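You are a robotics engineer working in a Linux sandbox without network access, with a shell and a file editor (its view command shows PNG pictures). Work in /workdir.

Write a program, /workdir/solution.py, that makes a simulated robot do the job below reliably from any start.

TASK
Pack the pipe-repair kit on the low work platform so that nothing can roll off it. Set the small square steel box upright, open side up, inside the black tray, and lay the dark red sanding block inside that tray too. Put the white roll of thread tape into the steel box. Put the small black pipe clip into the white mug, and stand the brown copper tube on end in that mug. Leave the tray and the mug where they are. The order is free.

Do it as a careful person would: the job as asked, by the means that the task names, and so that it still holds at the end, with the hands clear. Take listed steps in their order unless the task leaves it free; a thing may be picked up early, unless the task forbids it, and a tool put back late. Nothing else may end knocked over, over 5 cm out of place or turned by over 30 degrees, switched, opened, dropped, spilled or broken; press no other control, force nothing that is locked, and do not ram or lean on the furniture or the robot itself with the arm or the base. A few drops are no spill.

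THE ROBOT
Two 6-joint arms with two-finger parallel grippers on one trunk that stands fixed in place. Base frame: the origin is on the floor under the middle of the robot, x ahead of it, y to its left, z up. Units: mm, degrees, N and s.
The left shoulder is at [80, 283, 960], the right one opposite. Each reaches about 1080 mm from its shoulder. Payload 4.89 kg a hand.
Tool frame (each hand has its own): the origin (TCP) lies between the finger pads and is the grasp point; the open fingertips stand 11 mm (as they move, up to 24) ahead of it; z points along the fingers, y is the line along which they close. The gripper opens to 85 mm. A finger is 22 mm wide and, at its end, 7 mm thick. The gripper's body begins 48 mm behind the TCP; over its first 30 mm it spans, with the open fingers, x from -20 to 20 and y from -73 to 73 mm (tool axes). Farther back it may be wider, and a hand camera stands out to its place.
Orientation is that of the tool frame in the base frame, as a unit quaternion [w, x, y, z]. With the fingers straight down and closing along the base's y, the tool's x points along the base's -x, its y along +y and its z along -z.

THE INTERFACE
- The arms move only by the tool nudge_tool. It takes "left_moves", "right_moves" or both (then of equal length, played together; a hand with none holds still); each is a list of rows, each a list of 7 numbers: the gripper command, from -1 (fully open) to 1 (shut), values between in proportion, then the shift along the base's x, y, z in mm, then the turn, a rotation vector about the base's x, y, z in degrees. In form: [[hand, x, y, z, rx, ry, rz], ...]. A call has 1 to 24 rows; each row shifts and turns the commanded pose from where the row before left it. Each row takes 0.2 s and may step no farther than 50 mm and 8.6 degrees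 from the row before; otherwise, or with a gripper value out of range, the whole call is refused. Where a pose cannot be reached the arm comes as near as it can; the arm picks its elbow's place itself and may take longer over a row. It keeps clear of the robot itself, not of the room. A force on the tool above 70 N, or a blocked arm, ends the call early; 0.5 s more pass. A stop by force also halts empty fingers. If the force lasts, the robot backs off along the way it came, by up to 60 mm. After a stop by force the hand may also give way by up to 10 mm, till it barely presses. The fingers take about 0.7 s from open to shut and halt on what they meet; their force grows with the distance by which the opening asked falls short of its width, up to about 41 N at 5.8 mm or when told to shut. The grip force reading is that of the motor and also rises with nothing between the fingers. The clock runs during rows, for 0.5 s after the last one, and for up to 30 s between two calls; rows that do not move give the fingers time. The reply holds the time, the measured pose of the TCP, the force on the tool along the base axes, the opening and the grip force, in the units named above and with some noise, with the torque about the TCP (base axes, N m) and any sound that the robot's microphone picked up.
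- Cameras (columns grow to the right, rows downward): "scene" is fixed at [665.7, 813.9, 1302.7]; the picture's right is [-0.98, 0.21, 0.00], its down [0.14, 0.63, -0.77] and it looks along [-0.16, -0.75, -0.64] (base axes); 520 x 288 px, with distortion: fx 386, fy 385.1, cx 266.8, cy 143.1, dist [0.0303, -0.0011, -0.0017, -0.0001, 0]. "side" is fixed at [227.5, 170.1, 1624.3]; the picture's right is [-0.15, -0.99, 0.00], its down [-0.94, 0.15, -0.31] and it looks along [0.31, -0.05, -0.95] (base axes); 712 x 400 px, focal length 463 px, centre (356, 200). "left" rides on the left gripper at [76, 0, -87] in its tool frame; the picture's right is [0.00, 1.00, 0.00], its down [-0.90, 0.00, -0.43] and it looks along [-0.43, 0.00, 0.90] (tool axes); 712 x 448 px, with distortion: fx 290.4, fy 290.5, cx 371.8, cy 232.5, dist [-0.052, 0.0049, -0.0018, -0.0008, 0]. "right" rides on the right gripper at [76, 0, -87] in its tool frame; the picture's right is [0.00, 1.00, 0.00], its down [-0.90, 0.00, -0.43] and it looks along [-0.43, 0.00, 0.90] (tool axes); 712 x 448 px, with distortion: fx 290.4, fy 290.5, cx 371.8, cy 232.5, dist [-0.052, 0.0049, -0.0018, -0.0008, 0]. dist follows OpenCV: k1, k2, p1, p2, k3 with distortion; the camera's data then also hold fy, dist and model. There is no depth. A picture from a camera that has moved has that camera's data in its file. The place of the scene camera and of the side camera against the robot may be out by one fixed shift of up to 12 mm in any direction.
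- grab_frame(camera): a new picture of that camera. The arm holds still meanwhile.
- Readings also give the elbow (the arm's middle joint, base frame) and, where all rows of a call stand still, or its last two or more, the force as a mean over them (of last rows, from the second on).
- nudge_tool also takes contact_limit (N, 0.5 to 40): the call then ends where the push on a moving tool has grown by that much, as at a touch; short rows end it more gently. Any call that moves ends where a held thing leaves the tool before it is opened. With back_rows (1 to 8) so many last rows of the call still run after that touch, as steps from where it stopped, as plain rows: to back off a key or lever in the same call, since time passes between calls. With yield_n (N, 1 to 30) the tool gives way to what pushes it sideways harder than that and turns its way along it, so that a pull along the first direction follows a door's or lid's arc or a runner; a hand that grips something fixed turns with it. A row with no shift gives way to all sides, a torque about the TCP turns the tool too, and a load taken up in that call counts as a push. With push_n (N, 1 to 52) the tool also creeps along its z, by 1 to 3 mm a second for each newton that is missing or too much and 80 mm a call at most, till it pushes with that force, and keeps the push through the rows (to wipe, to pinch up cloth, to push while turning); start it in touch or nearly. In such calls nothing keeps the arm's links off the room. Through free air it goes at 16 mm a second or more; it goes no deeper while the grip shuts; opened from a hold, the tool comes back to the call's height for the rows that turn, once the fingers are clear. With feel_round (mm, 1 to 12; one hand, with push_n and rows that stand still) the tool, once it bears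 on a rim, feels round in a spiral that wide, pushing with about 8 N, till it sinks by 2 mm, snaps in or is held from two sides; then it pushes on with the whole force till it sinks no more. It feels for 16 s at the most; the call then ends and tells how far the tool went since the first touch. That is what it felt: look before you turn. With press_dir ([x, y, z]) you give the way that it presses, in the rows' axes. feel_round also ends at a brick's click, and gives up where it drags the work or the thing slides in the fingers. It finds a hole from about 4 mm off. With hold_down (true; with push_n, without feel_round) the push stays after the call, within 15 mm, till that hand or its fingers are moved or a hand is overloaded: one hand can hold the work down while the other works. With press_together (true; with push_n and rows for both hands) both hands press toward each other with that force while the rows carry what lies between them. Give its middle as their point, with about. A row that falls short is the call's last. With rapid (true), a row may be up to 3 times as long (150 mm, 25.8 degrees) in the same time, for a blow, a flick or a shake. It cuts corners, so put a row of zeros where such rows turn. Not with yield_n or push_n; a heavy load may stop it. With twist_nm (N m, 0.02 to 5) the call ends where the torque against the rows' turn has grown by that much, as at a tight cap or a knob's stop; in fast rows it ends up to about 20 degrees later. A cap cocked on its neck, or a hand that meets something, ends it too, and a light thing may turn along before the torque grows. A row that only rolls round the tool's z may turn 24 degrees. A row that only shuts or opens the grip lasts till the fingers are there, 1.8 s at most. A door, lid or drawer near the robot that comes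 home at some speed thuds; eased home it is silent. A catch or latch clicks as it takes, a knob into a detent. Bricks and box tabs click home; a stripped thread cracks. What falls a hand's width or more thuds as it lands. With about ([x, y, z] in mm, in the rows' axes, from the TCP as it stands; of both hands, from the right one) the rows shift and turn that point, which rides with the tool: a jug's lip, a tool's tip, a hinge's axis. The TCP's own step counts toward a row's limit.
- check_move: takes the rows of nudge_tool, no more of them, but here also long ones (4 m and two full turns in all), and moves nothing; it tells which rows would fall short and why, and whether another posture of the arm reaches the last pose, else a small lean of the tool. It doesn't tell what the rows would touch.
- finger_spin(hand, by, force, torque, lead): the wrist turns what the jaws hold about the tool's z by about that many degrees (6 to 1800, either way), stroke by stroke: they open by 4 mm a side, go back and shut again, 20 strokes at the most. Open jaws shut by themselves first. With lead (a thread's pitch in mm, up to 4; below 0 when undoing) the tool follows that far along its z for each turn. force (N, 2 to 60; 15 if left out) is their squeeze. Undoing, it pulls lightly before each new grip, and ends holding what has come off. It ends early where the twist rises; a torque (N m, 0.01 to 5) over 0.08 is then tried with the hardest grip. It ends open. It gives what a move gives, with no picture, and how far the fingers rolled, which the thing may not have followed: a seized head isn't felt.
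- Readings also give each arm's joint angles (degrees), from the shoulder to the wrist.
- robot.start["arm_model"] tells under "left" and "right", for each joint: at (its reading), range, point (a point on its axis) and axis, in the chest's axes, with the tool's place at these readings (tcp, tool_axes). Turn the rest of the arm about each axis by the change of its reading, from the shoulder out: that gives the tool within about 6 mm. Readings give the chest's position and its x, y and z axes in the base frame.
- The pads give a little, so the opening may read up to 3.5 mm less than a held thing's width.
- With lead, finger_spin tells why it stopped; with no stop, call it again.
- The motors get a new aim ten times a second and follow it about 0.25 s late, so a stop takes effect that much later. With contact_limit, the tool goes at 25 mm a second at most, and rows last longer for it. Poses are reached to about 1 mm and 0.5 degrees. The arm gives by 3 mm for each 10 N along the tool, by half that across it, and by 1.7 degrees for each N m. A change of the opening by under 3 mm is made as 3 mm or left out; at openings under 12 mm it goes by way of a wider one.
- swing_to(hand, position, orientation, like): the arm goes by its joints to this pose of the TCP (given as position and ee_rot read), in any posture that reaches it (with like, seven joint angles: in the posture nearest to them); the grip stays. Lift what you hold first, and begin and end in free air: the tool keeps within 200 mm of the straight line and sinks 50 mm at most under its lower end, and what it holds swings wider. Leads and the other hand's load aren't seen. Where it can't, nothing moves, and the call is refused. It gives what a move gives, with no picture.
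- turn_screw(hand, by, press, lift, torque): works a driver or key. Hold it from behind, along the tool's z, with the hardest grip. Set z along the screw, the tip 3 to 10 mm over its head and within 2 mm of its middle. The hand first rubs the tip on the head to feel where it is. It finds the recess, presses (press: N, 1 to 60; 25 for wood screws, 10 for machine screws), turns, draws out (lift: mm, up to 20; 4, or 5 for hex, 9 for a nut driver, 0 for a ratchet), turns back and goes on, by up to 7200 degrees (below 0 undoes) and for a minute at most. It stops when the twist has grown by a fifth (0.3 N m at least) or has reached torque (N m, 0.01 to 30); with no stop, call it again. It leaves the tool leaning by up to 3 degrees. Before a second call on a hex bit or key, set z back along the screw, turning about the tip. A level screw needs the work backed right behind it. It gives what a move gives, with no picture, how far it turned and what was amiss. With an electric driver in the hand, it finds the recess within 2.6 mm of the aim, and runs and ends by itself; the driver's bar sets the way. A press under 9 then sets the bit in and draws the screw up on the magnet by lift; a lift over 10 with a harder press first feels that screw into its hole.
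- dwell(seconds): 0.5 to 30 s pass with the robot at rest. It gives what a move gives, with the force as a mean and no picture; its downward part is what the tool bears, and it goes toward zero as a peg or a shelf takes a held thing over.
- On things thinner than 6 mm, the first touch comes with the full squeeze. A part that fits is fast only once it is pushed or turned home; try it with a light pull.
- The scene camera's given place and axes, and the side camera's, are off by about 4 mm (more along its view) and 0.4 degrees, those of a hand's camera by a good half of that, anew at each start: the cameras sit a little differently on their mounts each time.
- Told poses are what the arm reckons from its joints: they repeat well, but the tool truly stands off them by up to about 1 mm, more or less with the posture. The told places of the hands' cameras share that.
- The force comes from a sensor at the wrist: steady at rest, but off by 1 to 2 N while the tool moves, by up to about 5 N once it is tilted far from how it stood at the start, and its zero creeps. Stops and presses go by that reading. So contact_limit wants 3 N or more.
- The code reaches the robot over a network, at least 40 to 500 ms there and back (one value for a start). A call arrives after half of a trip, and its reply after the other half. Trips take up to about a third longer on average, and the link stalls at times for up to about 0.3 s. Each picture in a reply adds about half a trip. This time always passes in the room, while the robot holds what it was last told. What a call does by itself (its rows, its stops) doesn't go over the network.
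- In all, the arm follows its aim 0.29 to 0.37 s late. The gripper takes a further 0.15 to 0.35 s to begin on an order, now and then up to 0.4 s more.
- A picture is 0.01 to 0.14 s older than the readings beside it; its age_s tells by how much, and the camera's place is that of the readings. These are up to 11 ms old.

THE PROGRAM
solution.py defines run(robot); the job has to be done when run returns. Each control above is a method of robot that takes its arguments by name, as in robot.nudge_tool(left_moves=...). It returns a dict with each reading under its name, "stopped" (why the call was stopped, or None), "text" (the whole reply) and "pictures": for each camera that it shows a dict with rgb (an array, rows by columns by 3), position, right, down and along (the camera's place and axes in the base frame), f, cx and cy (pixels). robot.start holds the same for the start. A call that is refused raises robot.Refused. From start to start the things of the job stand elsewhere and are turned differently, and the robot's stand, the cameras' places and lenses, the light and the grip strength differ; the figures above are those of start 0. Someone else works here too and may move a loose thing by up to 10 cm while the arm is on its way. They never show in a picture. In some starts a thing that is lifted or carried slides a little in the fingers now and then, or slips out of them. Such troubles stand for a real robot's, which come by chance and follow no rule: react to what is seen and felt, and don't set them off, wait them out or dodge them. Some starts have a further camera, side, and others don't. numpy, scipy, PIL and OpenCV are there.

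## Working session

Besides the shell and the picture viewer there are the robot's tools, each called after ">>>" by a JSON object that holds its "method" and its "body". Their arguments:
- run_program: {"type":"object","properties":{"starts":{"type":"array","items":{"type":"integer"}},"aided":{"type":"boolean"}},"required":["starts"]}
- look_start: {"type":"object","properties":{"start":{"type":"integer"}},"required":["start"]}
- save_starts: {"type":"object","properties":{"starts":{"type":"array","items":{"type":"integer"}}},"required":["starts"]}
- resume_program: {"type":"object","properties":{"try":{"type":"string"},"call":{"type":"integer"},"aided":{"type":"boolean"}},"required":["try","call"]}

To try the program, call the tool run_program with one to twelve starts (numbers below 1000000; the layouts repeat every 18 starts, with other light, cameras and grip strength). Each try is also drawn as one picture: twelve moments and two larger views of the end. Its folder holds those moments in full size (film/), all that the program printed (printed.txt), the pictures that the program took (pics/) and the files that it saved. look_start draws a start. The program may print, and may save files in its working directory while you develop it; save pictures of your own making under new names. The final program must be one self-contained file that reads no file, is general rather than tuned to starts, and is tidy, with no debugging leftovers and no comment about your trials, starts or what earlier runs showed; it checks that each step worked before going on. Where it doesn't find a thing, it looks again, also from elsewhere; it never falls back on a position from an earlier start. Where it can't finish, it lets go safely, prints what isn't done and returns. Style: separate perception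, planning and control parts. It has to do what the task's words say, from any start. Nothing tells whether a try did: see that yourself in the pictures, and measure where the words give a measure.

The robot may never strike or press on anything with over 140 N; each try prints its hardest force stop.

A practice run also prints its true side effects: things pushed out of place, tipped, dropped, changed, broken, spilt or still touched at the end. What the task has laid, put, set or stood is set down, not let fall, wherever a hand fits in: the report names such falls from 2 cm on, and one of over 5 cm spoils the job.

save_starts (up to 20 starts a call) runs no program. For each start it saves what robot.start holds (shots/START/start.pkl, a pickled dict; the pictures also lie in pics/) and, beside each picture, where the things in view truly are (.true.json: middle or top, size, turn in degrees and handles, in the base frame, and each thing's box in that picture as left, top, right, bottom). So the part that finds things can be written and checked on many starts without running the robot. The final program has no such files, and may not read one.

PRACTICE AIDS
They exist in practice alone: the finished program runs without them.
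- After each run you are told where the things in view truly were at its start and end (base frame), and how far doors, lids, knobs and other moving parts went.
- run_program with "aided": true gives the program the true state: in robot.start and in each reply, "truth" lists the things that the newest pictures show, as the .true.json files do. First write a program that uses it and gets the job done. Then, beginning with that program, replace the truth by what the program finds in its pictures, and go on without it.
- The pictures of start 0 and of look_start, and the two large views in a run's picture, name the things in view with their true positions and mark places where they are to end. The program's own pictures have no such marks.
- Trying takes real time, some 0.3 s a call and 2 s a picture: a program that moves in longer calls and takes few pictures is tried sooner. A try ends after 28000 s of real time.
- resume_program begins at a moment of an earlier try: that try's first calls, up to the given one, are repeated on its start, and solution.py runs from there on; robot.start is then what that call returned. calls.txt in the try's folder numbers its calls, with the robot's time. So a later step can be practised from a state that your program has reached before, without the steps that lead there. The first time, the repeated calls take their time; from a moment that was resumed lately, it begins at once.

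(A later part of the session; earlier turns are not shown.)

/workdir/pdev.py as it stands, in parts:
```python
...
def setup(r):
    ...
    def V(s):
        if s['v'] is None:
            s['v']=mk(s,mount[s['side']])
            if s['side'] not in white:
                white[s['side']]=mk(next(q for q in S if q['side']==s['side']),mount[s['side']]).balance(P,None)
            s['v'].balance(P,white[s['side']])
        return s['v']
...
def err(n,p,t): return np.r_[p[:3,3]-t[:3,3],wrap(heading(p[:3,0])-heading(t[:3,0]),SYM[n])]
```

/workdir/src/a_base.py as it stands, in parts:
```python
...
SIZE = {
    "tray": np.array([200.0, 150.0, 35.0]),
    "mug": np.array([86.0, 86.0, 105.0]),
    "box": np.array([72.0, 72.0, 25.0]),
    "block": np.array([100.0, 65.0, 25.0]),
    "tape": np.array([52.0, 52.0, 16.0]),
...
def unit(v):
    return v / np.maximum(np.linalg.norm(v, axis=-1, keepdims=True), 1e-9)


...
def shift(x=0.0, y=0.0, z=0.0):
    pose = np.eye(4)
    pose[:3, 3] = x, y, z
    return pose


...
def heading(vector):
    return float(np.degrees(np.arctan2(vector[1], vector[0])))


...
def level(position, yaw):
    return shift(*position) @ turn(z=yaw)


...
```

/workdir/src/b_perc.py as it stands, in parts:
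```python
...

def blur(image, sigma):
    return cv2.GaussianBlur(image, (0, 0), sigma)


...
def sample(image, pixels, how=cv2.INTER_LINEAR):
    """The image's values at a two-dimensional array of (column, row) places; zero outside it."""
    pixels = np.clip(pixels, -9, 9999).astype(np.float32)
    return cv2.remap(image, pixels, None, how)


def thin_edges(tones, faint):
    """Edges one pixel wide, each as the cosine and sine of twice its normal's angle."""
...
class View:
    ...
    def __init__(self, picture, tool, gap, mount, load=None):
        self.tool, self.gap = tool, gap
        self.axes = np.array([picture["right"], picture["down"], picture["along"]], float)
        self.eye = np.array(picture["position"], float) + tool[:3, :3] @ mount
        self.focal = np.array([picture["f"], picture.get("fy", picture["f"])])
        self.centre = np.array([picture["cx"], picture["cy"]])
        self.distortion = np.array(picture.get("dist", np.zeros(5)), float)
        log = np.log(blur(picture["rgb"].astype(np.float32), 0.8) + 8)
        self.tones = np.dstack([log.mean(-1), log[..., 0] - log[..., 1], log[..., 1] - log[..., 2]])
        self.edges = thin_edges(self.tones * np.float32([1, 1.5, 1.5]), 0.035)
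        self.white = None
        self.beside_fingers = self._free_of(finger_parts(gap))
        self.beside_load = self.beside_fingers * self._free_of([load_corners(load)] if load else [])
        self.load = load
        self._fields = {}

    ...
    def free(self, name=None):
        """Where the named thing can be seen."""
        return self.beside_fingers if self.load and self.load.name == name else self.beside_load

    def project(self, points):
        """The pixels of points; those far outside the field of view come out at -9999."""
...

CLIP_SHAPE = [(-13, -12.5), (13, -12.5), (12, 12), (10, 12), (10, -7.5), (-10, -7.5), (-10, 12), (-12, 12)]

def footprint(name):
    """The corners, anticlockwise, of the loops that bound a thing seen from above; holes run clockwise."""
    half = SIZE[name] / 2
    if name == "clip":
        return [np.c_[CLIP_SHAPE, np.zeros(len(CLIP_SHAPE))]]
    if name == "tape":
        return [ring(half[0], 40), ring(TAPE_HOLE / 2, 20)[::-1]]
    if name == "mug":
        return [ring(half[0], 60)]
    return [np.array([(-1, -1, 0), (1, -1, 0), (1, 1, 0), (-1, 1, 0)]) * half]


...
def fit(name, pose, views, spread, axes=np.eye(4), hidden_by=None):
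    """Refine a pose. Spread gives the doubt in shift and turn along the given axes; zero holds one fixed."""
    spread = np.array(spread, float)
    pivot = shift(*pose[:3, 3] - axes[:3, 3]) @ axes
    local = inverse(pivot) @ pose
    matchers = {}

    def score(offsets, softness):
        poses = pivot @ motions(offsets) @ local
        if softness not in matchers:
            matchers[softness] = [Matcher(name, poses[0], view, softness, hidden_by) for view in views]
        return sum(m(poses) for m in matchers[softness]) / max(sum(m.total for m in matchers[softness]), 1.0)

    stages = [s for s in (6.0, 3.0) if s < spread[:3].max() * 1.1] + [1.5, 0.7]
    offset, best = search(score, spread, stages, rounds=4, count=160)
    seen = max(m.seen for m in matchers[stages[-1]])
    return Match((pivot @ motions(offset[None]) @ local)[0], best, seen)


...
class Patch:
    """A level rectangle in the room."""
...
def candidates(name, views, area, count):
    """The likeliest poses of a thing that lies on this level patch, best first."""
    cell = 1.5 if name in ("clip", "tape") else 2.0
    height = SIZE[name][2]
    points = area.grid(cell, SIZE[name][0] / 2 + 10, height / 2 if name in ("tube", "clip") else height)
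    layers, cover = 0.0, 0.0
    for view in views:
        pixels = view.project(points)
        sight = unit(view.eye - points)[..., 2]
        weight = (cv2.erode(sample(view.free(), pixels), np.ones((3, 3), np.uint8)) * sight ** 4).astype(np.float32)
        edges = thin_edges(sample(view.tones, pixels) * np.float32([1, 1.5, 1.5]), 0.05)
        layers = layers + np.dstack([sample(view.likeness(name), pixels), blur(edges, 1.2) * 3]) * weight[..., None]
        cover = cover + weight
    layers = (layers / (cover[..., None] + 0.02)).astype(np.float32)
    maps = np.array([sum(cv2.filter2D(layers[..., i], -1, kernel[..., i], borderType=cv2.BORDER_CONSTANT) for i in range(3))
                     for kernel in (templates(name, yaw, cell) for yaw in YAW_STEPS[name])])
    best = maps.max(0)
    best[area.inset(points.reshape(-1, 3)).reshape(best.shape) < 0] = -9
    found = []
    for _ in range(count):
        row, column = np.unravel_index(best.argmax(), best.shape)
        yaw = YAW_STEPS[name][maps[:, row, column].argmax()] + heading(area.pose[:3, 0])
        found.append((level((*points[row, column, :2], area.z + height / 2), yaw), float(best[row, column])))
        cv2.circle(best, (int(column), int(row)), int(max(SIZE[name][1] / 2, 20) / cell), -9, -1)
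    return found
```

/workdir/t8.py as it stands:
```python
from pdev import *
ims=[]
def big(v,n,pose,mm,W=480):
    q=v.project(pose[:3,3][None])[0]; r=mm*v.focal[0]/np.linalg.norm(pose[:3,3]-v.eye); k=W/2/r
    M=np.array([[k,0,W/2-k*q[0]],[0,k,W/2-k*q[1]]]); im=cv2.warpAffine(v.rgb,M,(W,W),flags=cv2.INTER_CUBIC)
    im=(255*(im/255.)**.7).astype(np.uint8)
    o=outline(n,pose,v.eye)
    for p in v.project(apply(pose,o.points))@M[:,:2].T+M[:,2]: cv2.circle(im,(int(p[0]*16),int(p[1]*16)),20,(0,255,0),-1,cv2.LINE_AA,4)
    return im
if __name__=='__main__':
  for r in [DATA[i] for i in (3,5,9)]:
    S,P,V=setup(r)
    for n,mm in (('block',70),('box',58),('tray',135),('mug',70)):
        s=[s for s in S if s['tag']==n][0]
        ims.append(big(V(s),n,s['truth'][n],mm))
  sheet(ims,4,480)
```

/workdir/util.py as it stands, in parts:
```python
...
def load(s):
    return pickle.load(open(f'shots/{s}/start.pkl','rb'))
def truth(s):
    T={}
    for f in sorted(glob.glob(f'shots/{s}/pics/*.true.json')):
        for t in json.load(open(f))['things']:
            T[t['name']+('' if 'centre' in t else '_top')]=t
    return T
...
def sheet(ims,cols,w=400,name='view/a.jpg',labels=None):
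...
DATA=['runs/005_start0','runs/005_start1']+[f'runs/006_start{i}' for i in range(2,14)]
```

View /workdir/view/a.jpg

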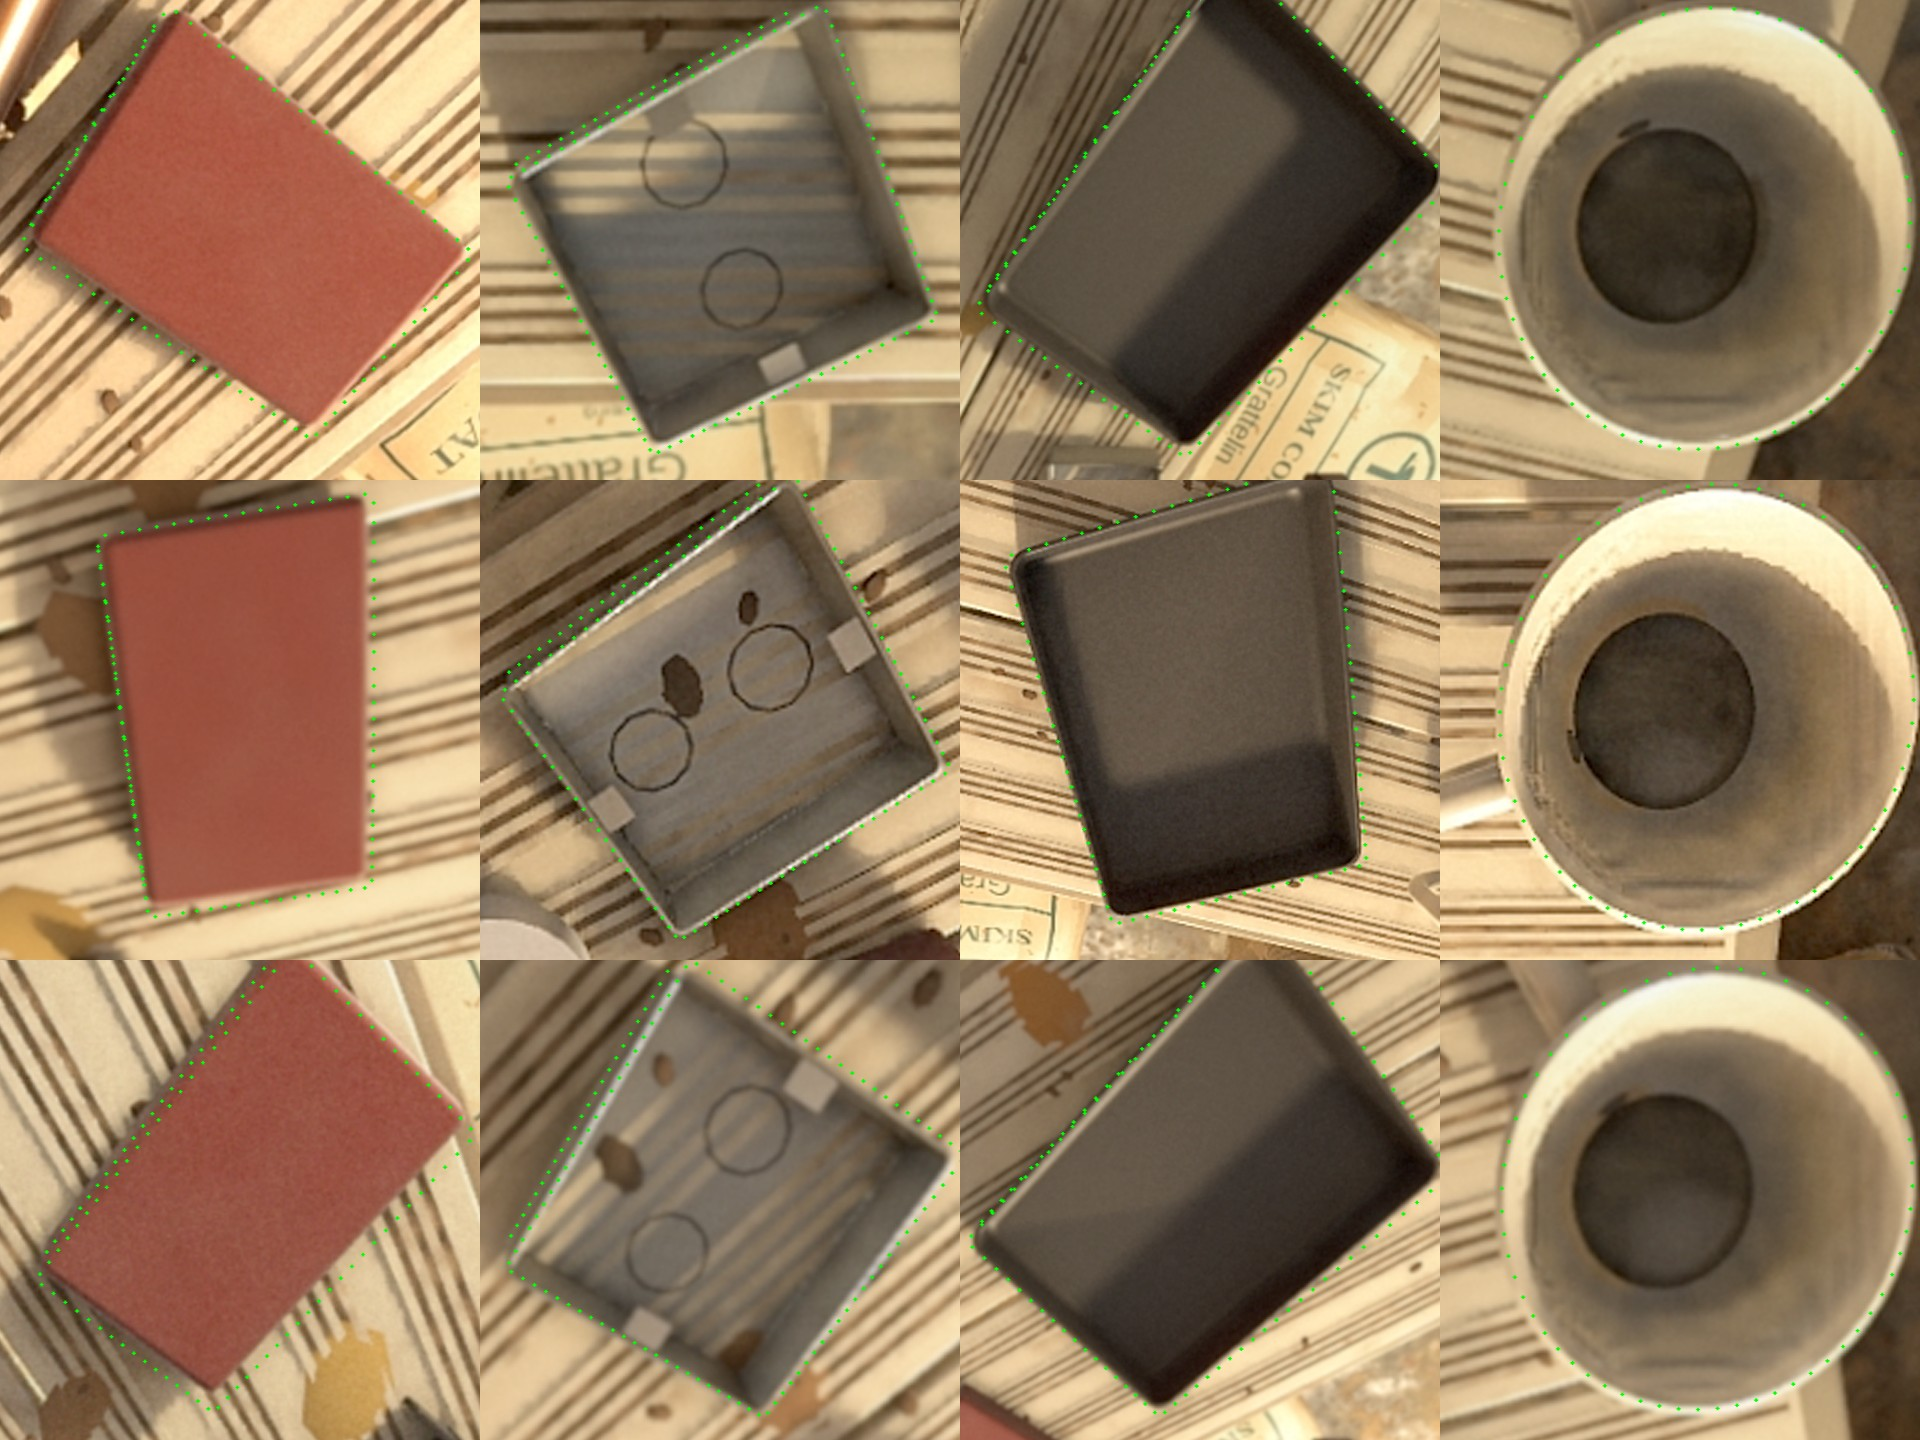

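```bash
cd /workdir; python - <<'E'
s=open('src/b_perc.py').read()
s=s.replace('''        log = np.log(blur(picture["rgb"].astype(np.float32), 0.8) + 8)
        self.tones = np.dstack([log.mean(-1), log[..., 0] - log[..., 1], log[..., 1] - log[..., 2]])
        self.edges = thin_edges(self.tones * np.float32([1, 1.5, 1.5]), 0.035)
''','''        rgb = blur(picture["rgb"].astype(np.float32), 0.8) + 8
        self.light = rgb.mean(-1)
        self.tones = np.log(rgb) @ OPPONENTS
        self.edges = thin_edges(rgb @ OPPONENTS * CONTRAST, 0.035 * blur(self.light, 2.0))
''')
s=s.replace('''def blur(image, sigma):''','''OPPONENTS = np.float32([[1 / 3, 1, 0], [1 / 3, -1, 1], [1 / 3, 0, -1]])    # light, red and yellow from RGB
CONTRAST = np.float32([1, 1.5, 1.5])


def blur(image, sigma):''')
s=s.replace('sample(view.tones, pixels) * np.float32([1, 1.5, 1.5])','sample(view.tones, pixels) * CONTRAST')
s=s.replace('''    half = SIZE[name] / 2
    if name == "clip":
        return [np.c_''','''    half = SIZE[name] / 2 - ROUNDING[name]
    if name == "clip":
        return [np.c_''')
s=s.replace('''    half = SIZE[name] / 2
    if name == "tube":
        points, tangents, walls''','''    half = SIZE[name] / 2 - ROUNDING[name]
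    if name == "tube":
        points, tangents, walls''')
s=s.replace('''CLIP_SHAPE = ''','''ROUNDING = dict(tray=0.0, mug=0.0, box=0.0, block=0.0, tape=0.0, clip=0.0, tube=0.0)    # outlines lie so far inside the sizes
CLIP_SHAPE = ''')
s=s.replace('''        return sum(m(poses) for m in matchers[softness]) / max(sum(m.total for m in matchers[softness]), 1.0)
''','''        quality = sum(m(poses) for m in matchers[softness]) / max(sum(m.total for m in matchers[softness]), 1.0)
        return quality - 0.01 * ((offsets / np.maximum(spread, 1e-3)) ** 2).sum(-1)
''')
open('src/b_perc.py','w').write(s)
E
cat > t7.py <<'E'
from pdev import *
import pdev
from multiprocessing import Pool
def job(r):
    rng=np.random.default_rng(1); S,P,V=setup(r); out=[]
    for cfg in CFG:
      exec(cfg,vars(pdev)); row={}
      for s in S:
        if s['v']: s['v']._fields={}
      for n in NAMES:
        Q=[s for s in S if s['tag']==n]
        T=Q[-1]['truth']; others={k:v for k,v in T.items() if k!=n}
        p0=level(T[n][:3,3]+rng.normal(0,[3,3,1.5]),heading(T[n][:3,0])+rng.normal(0,3))
        m=pdev.fit(n,p0,[V(s) for s in Q],[6,6,3,0,0,0 if n in('tape','mug') else 10 if n=='clip' else 4],hidden_by=others)
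        e=err(n,m.pose,T[n]); e[:3]=Q[-1]['tool'][:3,:3].T@e[:3]*[1,1,-1]
        row[n]=np.r_[e,m.score]
      out.append(row)
    return out
NAMES=list(SIZE) if sys.argv[1]=='all' else sys.argv[1].split(',')
CFG=sys.argv[2:] or ['']
cv2.setNumThreads(1)
with Pool(2) as p: R=p.map(job,DATA)
for i,c in enumerate(CFG):
    print(c)
    for n in NAMES:
        E=np.array([r[i][n] for r in R]); print('  ',n.ljust(6),'med',np.median(E,0),'sd',E.std(0),'maxdev',np.abs(E-np.median(E,0)).max(0))
E
export OMP_NUM_THREADS=1; time python t7.py all '' 'ROUNDING.update(tray=1,mug=.5,box=.5,block=1.3,tube=.3)'
```

```text
   tray   med [ 1.05 -0.23  0.3  -0.04  0.6 ] sd [0.89 0.87 1.34 0.38 0.08] maxdev [1.47 1.31 3.58 0.73 0.17]
   mug    med [-0.17 -0.11 -0.55  0.    0.93] sd [0.56 0.65 2.09 0.   0.06] maxdev [1.52 1.66 4.02 0.   0.14]
   box    med [ 0.   -0.03 -0.47  0.12  0.66] sd [0.54 0.73 1.   0.4  0.09] maxdev [1.02 1.63 2.51 0.78 0.16]
   block  med [ 1.37 -0.48 -0.73 -0.07  0.66] sd [1.12 0.6  2.   0.29 0.07] maxdev [2.46 1.29 5.81 0.5  0.12]
   tape   med [ 0.72 -0.09 -0.39  0.    0.78] sd [0.64 0.54 0.57 0.   0.03] maxdev [1.44 1.23 1.23 0.   0.06]
   clip   med [ 0.51 -0.69  0.2   0.22  0.4 ] sd [1.26 0.95 0.87 0.66 0.04] maxdev [2.82 2.1  1.86 1.53 0.08]
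   tube   med [ 0.99 -0.95 -0.48  0.05  0.58] sd [0.98 1.01 0.57 0.28 0.09] maxdev [3.01 2.49 1.05 0.54 0.15]
ROUNDING.update(tray=1,mug=.5,box=.5,block=1.3,tube=.3)
   tray   med [ 1.2  -0.23  0.53 -0.03  0.6 ] sd [0.82 0.74 0.74 0.35 0.08] maxdev [1.18 1.23 1.48 0.67 0.17]
   mug    med [-0.05 -0.1  -0.49  0.    0.93] sd [0.45 0.77 1.5  0.   0.04] maxdev [0.8  1.65 3.62 0.   0.06]
   box    med [ 0.07 -0.17 -0.26  0.14  0.65] sd [0.54 0.73 0.67 0.37 0.08] maxdev [1.03 1.48 1.38 0.69 0.16]
   block  med [ 1.5  -0.49 -0.61 -0.14  0.66] sd [1.06 0.61 0.88 0.29 0.06] maxdev [2.32 1.27 2.3  0.51 0.11]
   tape   med [ 0.72 -0.09 -0.4   0.    0.78] sd [0.65 0.54 0.58 0.   0.03] maxdev [1.45 1.23 1.05 0.   0.06]
   clip   med [ 0.45 -0.51 -0.13 -0.02  0.41] sd [3.39 1.34 0.88 5.56 0.05] maxdev [12.53  3.55  2.06 21.25  0.1 ]
   tube   med [ 0.93 -1.02 -0.17  0.05  0.6 ] sd [1.03 1.04 0.53 0.29 0.08] maxdev [3.24 2.59 0.9  0.55 0.15]
real	0m37.558s
user	1m5.922s
sys	0m3.857s
```

```bash
cd /workdir; sed -i 's/^ROUNDING = dict.*/ROUNDING = {"tray": 1.0, "mug": 0.5, "box": 0.5, "block": 1.3, "tape": 0.0, "clip": 0.0, "tube": 0.3}/' src/b_perc.py; cat > t9.py <<'E'
from t8 import *
for r in DATA[2:14]:
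    S,P,V=setup(r)
    for s in [s for s in S if s['tag'] in('clip','pre clip')][1:]:
        ims.append(big(V(s),'clip',s['truth']['clip'],30,320))
sheet(ims,6,320)
E
python t9.py
```

```text
(no output)
```

View /workdir/view/a.jpg

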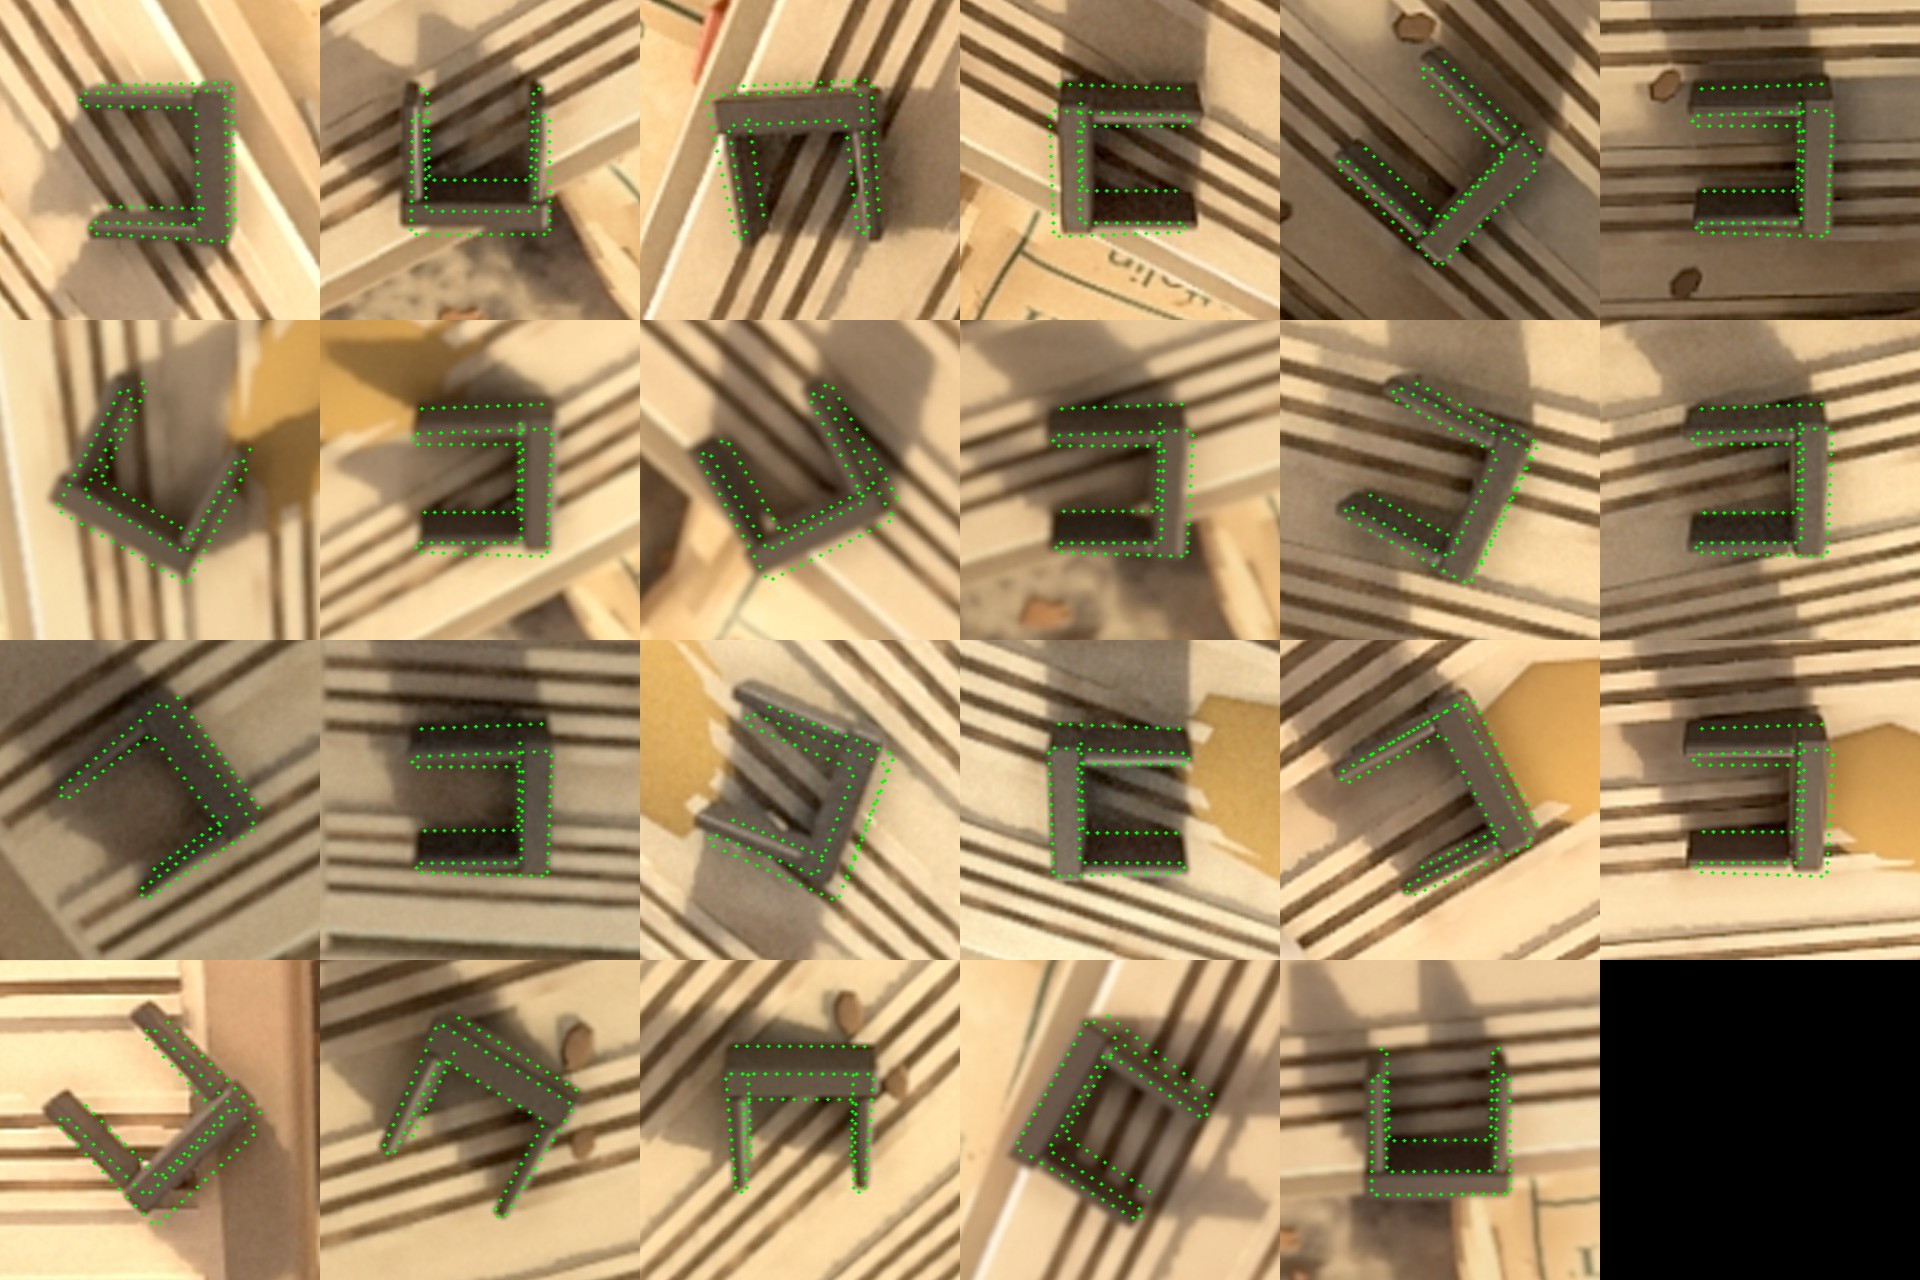

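```bash
cd /workdir; cat > t10.py <<'E'
from util import *
ims=[];lab=[]
for s in (0,1,2,3,4,5,6,7):
    d=load(s)
    for c in ('scene','side'):
        if c in d['pictures']: ims.append(d['pictures'][c]['rgb']); lab.append(f'{s} {c}')
sheet(ims[:12],3,620,labels=lab)
for s in range(18):
    d=load(s); print(s,d['left_position'],d['right_position'],d['left_ee_rot'],d['chest position'])
names={}
for s in range(18):
    for k,t in truth(s).items(): names.setdefault(k,[]).append(t)
for k,v in names.items(): print(k,len(v),{a:b for a,b in v[0].items() if a not in('box','name')})
E
python t10.py
```

```text
0 [553.7, 355.0, 950.2] [544.8, -131.6, 970.7] [0.0, 0.0, 1.0, 0.0] [-0.1, 0.1, 960.1]
1 [570.1, 203.9, 989.2] [565.2, -228.3, 933.3] [0.0, 0.0, 1.0, 0.0] [0.1, -0.1, 960.0]
2 [641.5, 258.9, 941.8] [641.1, -234.6, 989.2] [0.0, 0.0, 1.0, 0.0] [-0.0, -0.0, 959.9]
3 [680.0, 260.6, 926.5] [566.6, -186.3, 902.7] [-0.001, -0.001, 1.0, 0.0] [0.1, -0.2, 960.2]
4 [573.0, 207.0, 917.0] [690.0, -368.1, 896.9] [0.0, -0.001, 1.0, 0.0] [0.1, -0.0, 959.9]
5 [603.2, 359.3, 946.3] [538.7, -154.0, 975.2] [0.0, -0.001, 1.0, 0.0] [0.1, 0.1, 960.0]
6 [717.9, 348.3, 970.1] [730.1, -238.3, 930.9] [0.0, 0.0, 1.0, 0.0] [-0.1, 0.0, 960.1]
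7 [692.0, 376.5, 965.3] [663.2, -240.7, 890.7] [0.0, 0.0, 1.0, 0.0] [0.2, -0.0, 960.0]
8 [703.5, 255.6, 979.3] [588.2, -311.2, 987.5] [0.0, 0.0, 1.0, 0.0] [-0.0, -0.1, 960.0]
9 [621.5, 289.2, 972.3] [669.8, -213.4, 988.1] [0.0, -0.001, 1.0, 0.0] [0.1, -0.0, 959.9]
10 [584.2, 303.2, 885.9] [609.1, -292.5, 920.4] [0.0, -0.001, 1.0, 0.0] [-0.1, 0.0, 960.0]
11 [656.7, 350.7, 916.4] [541.8, -143.4, 911.5] [0.0, 0.0, 1.0, 0.0] [-0.2, 0.1, 960.0]
12 [583.3, 286.7, 934.0] [608.5, -227.4, 972.3] [0.001, 0.001, 1.0, 0.0] [0.1, -0.2, 960.0]
13 [568.5, 348.7, 932.5] [535.7, -165.5, 967.0] [0.0, 0.0, 1.0, 0.0] [0.2, -0.1, 960.0]
14 [708.2, 318.9, 899.6] [633.5, -339.6, 945.0] [0.0, 0.0, 1.0, -0.001] [-0.2, -0.0, 960.0]
15 [603.4, 305.4, 903.8] [661.3, -307.7, 939.3] [0.0, -0.001, 1.0, 0.0] [-0.2, 0.1, 960.0]
16 [639.7, 436.5, 963.8] [611.4, -198.3, 958.9] [0.0, 0.0, 1.0, 0.0] [-0.0, -0.0, 960.0]
17 [689.5, 313.7, 941.1] [594.9, -218.7, 966.6] [0.0, 0.0, 1.0, 0.0] [-0.1, -0.2, 959.9]
steel back box 18 {'centre': [616.0, -11.0, 581.0], 'size': [72.0, 72.0, 25.0], 'yaw': 120.0, 'tilt': 0, 'foot_top_z': [569.0, 594.0]}
tray_top 18 {'top': [600.0, 209.0, 573.0], 'size': [194.0, 144.0], 'yaw': 55.0}
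abrasive block 18 {'centre': [715.0, 54.0, 581.0], 'size': [100.0, 65.0, 25.0], 'yaw': -45.0, 'tilt': 0, 'foot_top_z': [569.0, 594.0]}
thread tape roll 18 {'centre': [536.0, 44.0, 577.0], 'size': [52.0, 52.0, 16.0], 'yaw': -65.0, 'tilt': 0, 'foot_top_z': [569.0, 585.0]}
steel back box_top 18 {'top': [616.0, -11.0, 572.0], 'size': [62.0, 62.0], 'yaw': 120.0}
20 mm black clip 18 {'centre': [794.0, 10.0, 575.0], 'size': [28.0, 26.0, 12.0], 'yaw': 106.0, 'tilt': 0, 'foot_top_z': [569.0, 581.0]}
site mug_top 18 {'top': [484.0, 327.0, 575.0], 'size': [44.0, 44.0], 'yaw': 176.0}
tarnished copper pipe 18 {'centre': [844.0, -139.0, 582.0], 'size': [240.0, 28.0, 27.0], 'yaw': -98.0, 'tilt': 0, 'foot_top_z': [569.0, 595.0]}
patterned mug 17 {'centre': [466.0, 329.0, 622.0], 'size': [125.0, 86.0, 105.0], 'yaw': 176.0, 'tilt': 0, 'foot_top_z': [569.0, 674.0], 'handles': [[411.0, 332.0, 629.0]]}
paperwork tray 16 {'centre': [600.0, 209.0, 586.0], 'size': [200.0, 150.0, 35.0], 'yaw': 55.0, 'tilt': 0, 'foot_top_z': [569.0, 604.0]}
```

View /workdir/view/a.jpg

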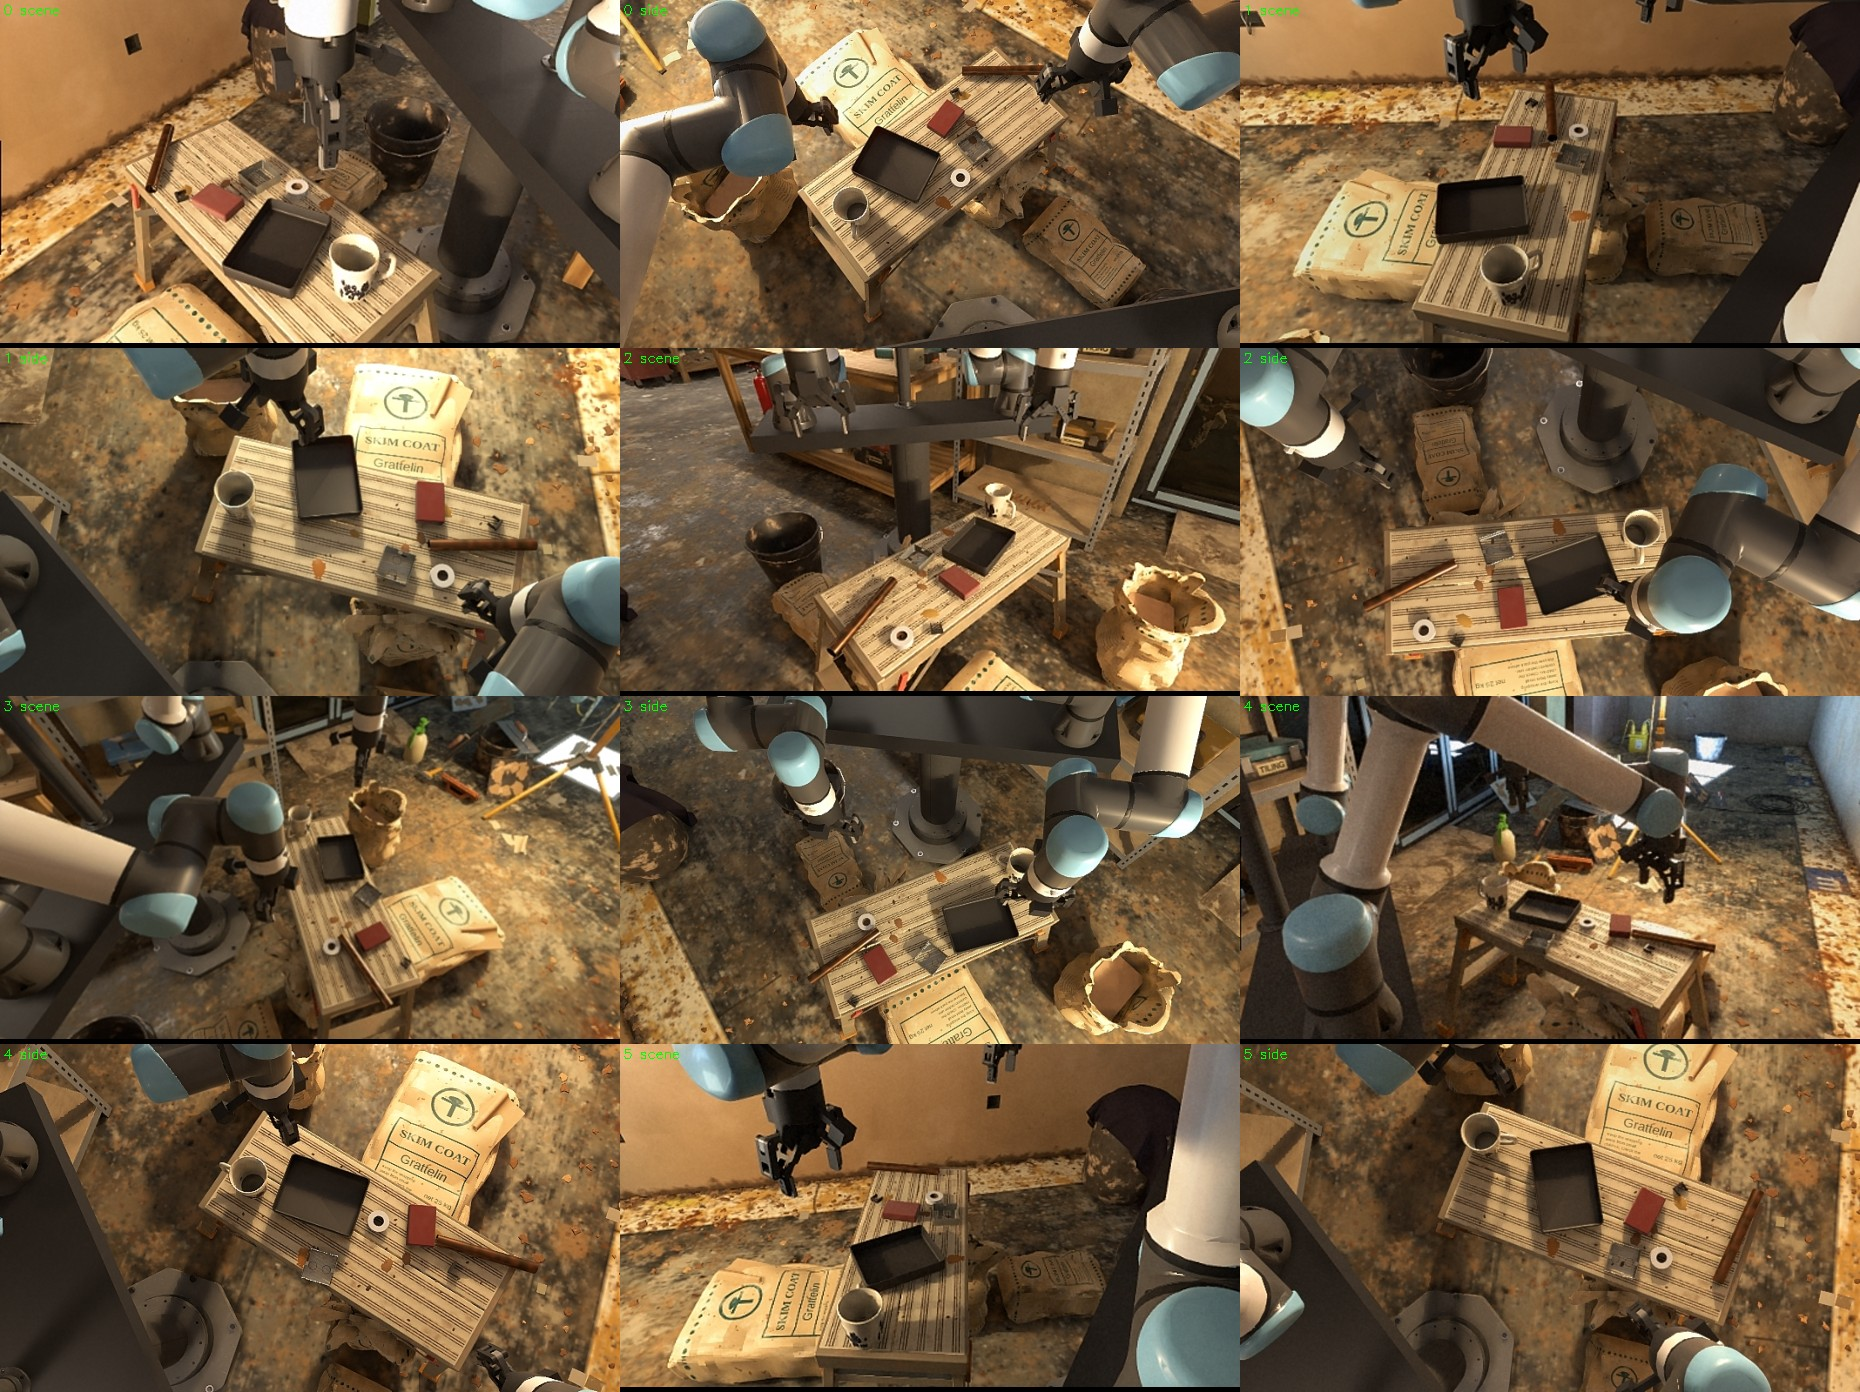

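```bash
cd /workdir; cat > t11.py <<'E'
from util import *
def floor(s,cam,u,v,z=0):
    p=load(s)['pictures'][cam]; k=p['rgb'].shape[1]/620
    d=np.array(p['along'])+np.array(p['right'])*(u*k-p['cx'])/p['f']+np.array(p['down'])*(v*k-p['cy'])/p['f']
    return np.round(p['position']+d*(z-p['position'][2])/d[2])
print('shelf foot',floor(2,'side',1790-1240,525-348),floor(3,'side',1117-620,862-696),floor(4,'side',110,1113-1044),floor(1,'side',70,512-348))
print('wall foot',floor(1,'scene',1300-1240,88),floor(1,'scene',1700-1240,80),floor(5,'scene',700-620,1190-1044),floor(5,'scene',1050-620,1165-1044))
d=load(0); print(d['arm_model']['left']['point'],d['arm_model']['right']['point'],d['arm_model']['left']['range'])
E
python t11.py; cat runs/006_start2/calls.txt | head -20; ls runs/006_start2
```

```text
shelf foot [ -5. 819.   0.] [ 94. 936.   0.] [139. 868.   0.] [125. 931.   0.]
wall foot [2362.   49.    0.] [  887. -1388.     0.] [2322. -106.    0.] [  772. -1471.     0.]
[[60.0, 420.0, 0.0], [79.5, 283.4, 0.0], [79.5, 283.4, 0.0], [97.8, 418.3, 423.4], [436.7, 466.8, 232.4], [454.6, 341.0, 232.4], [553.6, 355.1, 132.3]] [[60.0, -420.0, 0.0], [19.7, -288.0, 0.0], [19.7, -288.0, 0.0], [145.0, -386.7, 415.1], [486.2, -282.5, 252.6], [449.1, -161.1, 252.6], [544.8, -131.8, 152.7]] [[-170.0, 170.0], [-95.0, 112.0], [0.0, 0.0], [2.0, 164.0], [-66.0, 273.0], [-170.0, 170.0], [-175.0, 175.0]]
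1 1.4 s nudge_tool
2 1.6 s grab_frame
3 3.4 s nudge_tool
4 3.5 s grab_frame
5 6.0 s nudge_tool
6 7.7 s nudge_tool
7 7.8 s grab_frame
8 9.7 s nudge_tool
9 9.8 s grab_frame
10 12.7 s nudge_tool
11 14.9 s nudge_tool
12 15.0 s grab_frame
13 16.8 s nudge_tool
14 17.0 s grab_frame
15 19.8 s nudge_tool
16 20.0 s grab_frame
17 21.5 s nudge_tool
18 21.6 s grab_frame
19 23.7 s nudge_tool
20 23.9 s grab_frame
calls.txt
film
film.png
pics
printed.txt
shots.pkl
solution.py
```

```bash
cd /workdir; sed -i 's/if s < spread\[:3\].max() \* 1.1\]/if s < spread[:3].max() * 0.8]/' src/b_perc.py; cat > t12.py <<'E'
from pdev import *
from multiprocessing import Pool
def spread(n,xy,z,yaw): return [xy,xy,z,0,0,0 if n in('tape','mug') else yaw*(2.5 if n=='clip' else .4 if n in('tube','tray') else 1)]
def job(r):
    rng=np.random.default_rng(1); S,P,V=setup(r); out=[]
    for n in SIZE:
      for tag in ('over',n):
        Q=[s for s in S if s['tag']==tag]; views=[V(s) for s in Q]
        T=Q[-1]['truth']; others={k:v for k,v in T.items() if k!=n}
        area=P if tag=='over' else Patch(level((*T[n][:2,3]+rng.normal(0,10,2),P.z),rng.uniform(0,90)),260,260)
        ms=[fit(n,p,views,spread(n,3,2,4),hidden_by=others if tag==n else None) for p,_ in candidates(n,views,area,3)]
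        e=[err(n,m.pose,T[n]) for m in ms]
        out.append((n,'over' if tag=='over' else 'close',e[0],ms[0].score,max(m.score for m in ms[1:]),max(m.score*min(m.seen,.6)/.6 for m in ms[1:])))
      for s in [s for s in S if s['tag']=='pre '+n]:
        T=s['truth']; others={k:v for k,v in T.items() if k!=n}
        p0=level(T[n][:3,3]+rng.normal(0,[1.5,1.5,.6]),heading(T[n][:3,0])+rng.normal(0,1))
        m=fit(n,p0,[V(s)],spread(n,2.5,0,2),hidden_by=others); f=[]
        for k in range(4):
            a=rng.uniform(0,7); p1=shift(*rng.uniform(25,80)*np.array([np.cos(a),np.sin(a)]))@p0
            q=fit(n,p1,[V(s)],spread(n,2.5,0,2),hidden_by=others); f.append((q.score,q.score*min(q.seen,.6)/.6))
        e=err(n,m.pose,T[n]); e[:3]=s['tool'][:3,:3].T@e[:3]*[1,1,-1]
        out.append((n,'pre',e,m.score,*np.max(f,0)))
    return out
cv2.setNumThreads(1)
with Pool(2) as p: R=sum(p.map(job,DATA),[])
for k in('over','close','pre'):
  for n in SIZE:
    Q=[r for r in R if r[:2]==(n,k)]
    if not Q: continue
    E=np.array([q[2] for q in Q]); print(k,n.ljust(6),len(Q),'med',np.median(E,0),'max',np.abs(E).max(0),'true',np.sort([q[3] for q in Q])[:3],'false',np.sort([q[4] for q in Q])[-3:],np.sort([q[5] for q in Q])[-1:])
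E
export OMP_NUM_THREADS=1; time python t12.py
```

```text
over tray   14 med [-1.38 -0.76  0.49 -0.04] max [3.32 2.02 3.3  0.62] true [0.52 0.55 0.56] false [0.34 0.35 0.37] [0.37]
over mug    14 med [-0.8  -0.26 -0.53  0.  ] max [3.19 2.43 2.94 0.  ] true [0.84 0.85 0.88] false [0.31 0.31 0.38] [0.38]
over box    14 med [-1.46 -1.05  0.15  0.11] max [4.22 2.02 3.73 0.88] true [0.46 0.55 0.58] false [0.3  0.35 0.36] [0.36]
over block  14 med [-1.28 -0.32 -0.22 -0.05] max [3.95 1.62 3.31 0.79] true [0.45 0.48 0.48] false [0.3  0.32 0.35] [0.35]
over tape   14 med [-0.83 -0.58 -0.04  0.  ] max [4.13 2.6  4.1  0.  ] true [0.53 0.62 0.64] false [0.24 0.28 0.3 ] [0.3]
over clip   14 med [-1.9  -0.64 -0.15  0.4 ] max [5.43 2.16 2.82 3.73] true [0.27 0.31 0.31] false [0.4  0.41 0.44] [0.44]
over tube   14 med [-1.07 -0.88 -0.42  0.11] max [6.47 2.26 3.48 0.47] true [0.54 0.56 0.57] false [0.52 0.54 0.58] [0.58]
close tray   14 med [-1.04 -0.76  0.78 -0.08] max [2.16 1.91 1.64 0.78] true [0.51 0.51 0.53] false [0.34 0.35 0.36] [0.36]
close mug    14 med [ 0.11 -0.11 -0.55  0.  ] max [0.91 1.58 2.92 0.  ] true [0.89 0.9  0.91] false [0.27 0.27 0.29] [0.29]
close box    14 med [-0.08 -0.2  -0.02  0.18] max [1.35 1.79 1.63 0.58] true [0.51 0.55 0.57] false [0.48 0.51 0.59] [0.59]
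close block  14 med [-1.02 -0.83 -0.44 -0.08] max [1.61 3.82 1.57 0.54] true [0.55 0.59 0.59] false [0.3  0.33 0.34] [0.34]
close tape   14 med [-0.56 -0.22 -0.28  0.  ] max [1.48 1.57 1.3  0.  ] true [0.74 0.75 0.75] false [0.2  0.22 0.55] [0.22]
close clip   14 med [-0.49 -0.34 -0.09  0.12] max [ 97.74  60.68   1.94 130.9 ] true [0.29 0.31 0.33] false [0.41 0.43 0.48] [0.48]
close tube   14 med [-0.89 -0.23  0.27  0.08] max [2.13 3.79 0.85 0.52] true [0.42 0.51 0.51] false [0.54 0.55 0.56] [0.56]
pre box    14 med [ 0.19  0.07  0.33 -0.08] max [1.24 0.9  0.33 0.63] true [0.49 0.52 0.54] false [0.21 0.24 0.26] [0.24]
pre block  14 med [ 1.51 -0.13 -0.1  -0.1 ] max [2.77 1.85 0.12 0.5 ] true [0.41 0.46 0.5 ] false [0.27 0.28 0.3 ] [0.3]
pre tape   14 med [ 0.73 -0.5  -0.74  0.  ] max [1.64 1.16 0.74 0.  ] true [0.7  0.72 0.73] false [0.08 0.12 0.15] [0.15]
pre clip   13 med [ 0.55 -0.02 -0.64  0.06] max [2.11 1.66 0.65 1.88] true [0.31 0.32 0.32] false [0.19 0.22 0.25] [0.22]
pre tube   14 med [ 1.69 -0.15  0.73 -0.  ] max [2.98 1.28 0.75 0.44] true [0.49 0.51 0.53] false [0.18 0.21 0.22] [0.22]
real	1m47.988s
user	3m9.638s
sys	0m3.133s
```

```bash
cd /workdir; cat > t13.py <<'E'
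from t8 import *
lab=[]
for r in DATA[:12]:
    S,P,V=setup(r)
    for n,tag in (('clip','over'),('clip','clip'),('box','box')):
        Q=[s for s in S if s['tag']==tag]; views=[V(s) for s in Q]; T=Q[-1]['truth']
        area=P if tag=='over' else Patch(level((*T[n][:2,3],P.z),30),260,260)
        c=candidates(n,views,area,3); i=[np.linalg.norm(err(n,p,T[n])[:2])>8 for p,_ in c].index(True); p,sc=c[i]
        v=max(views,key=lambda v:unit(v.eye-p[:3,3])[2]*sample(v.free(),v.project(p[None,None,:3,3]))[0,0])
        ims.append(big(v,n,p,70,200)); lab.append(f'{n} {tag} {i} {sc:.2f}/{c[0][1]:.2f}')
sheet(ims,9,200,labels=lab)
E
python t13.py
```

```text
(no output)
```

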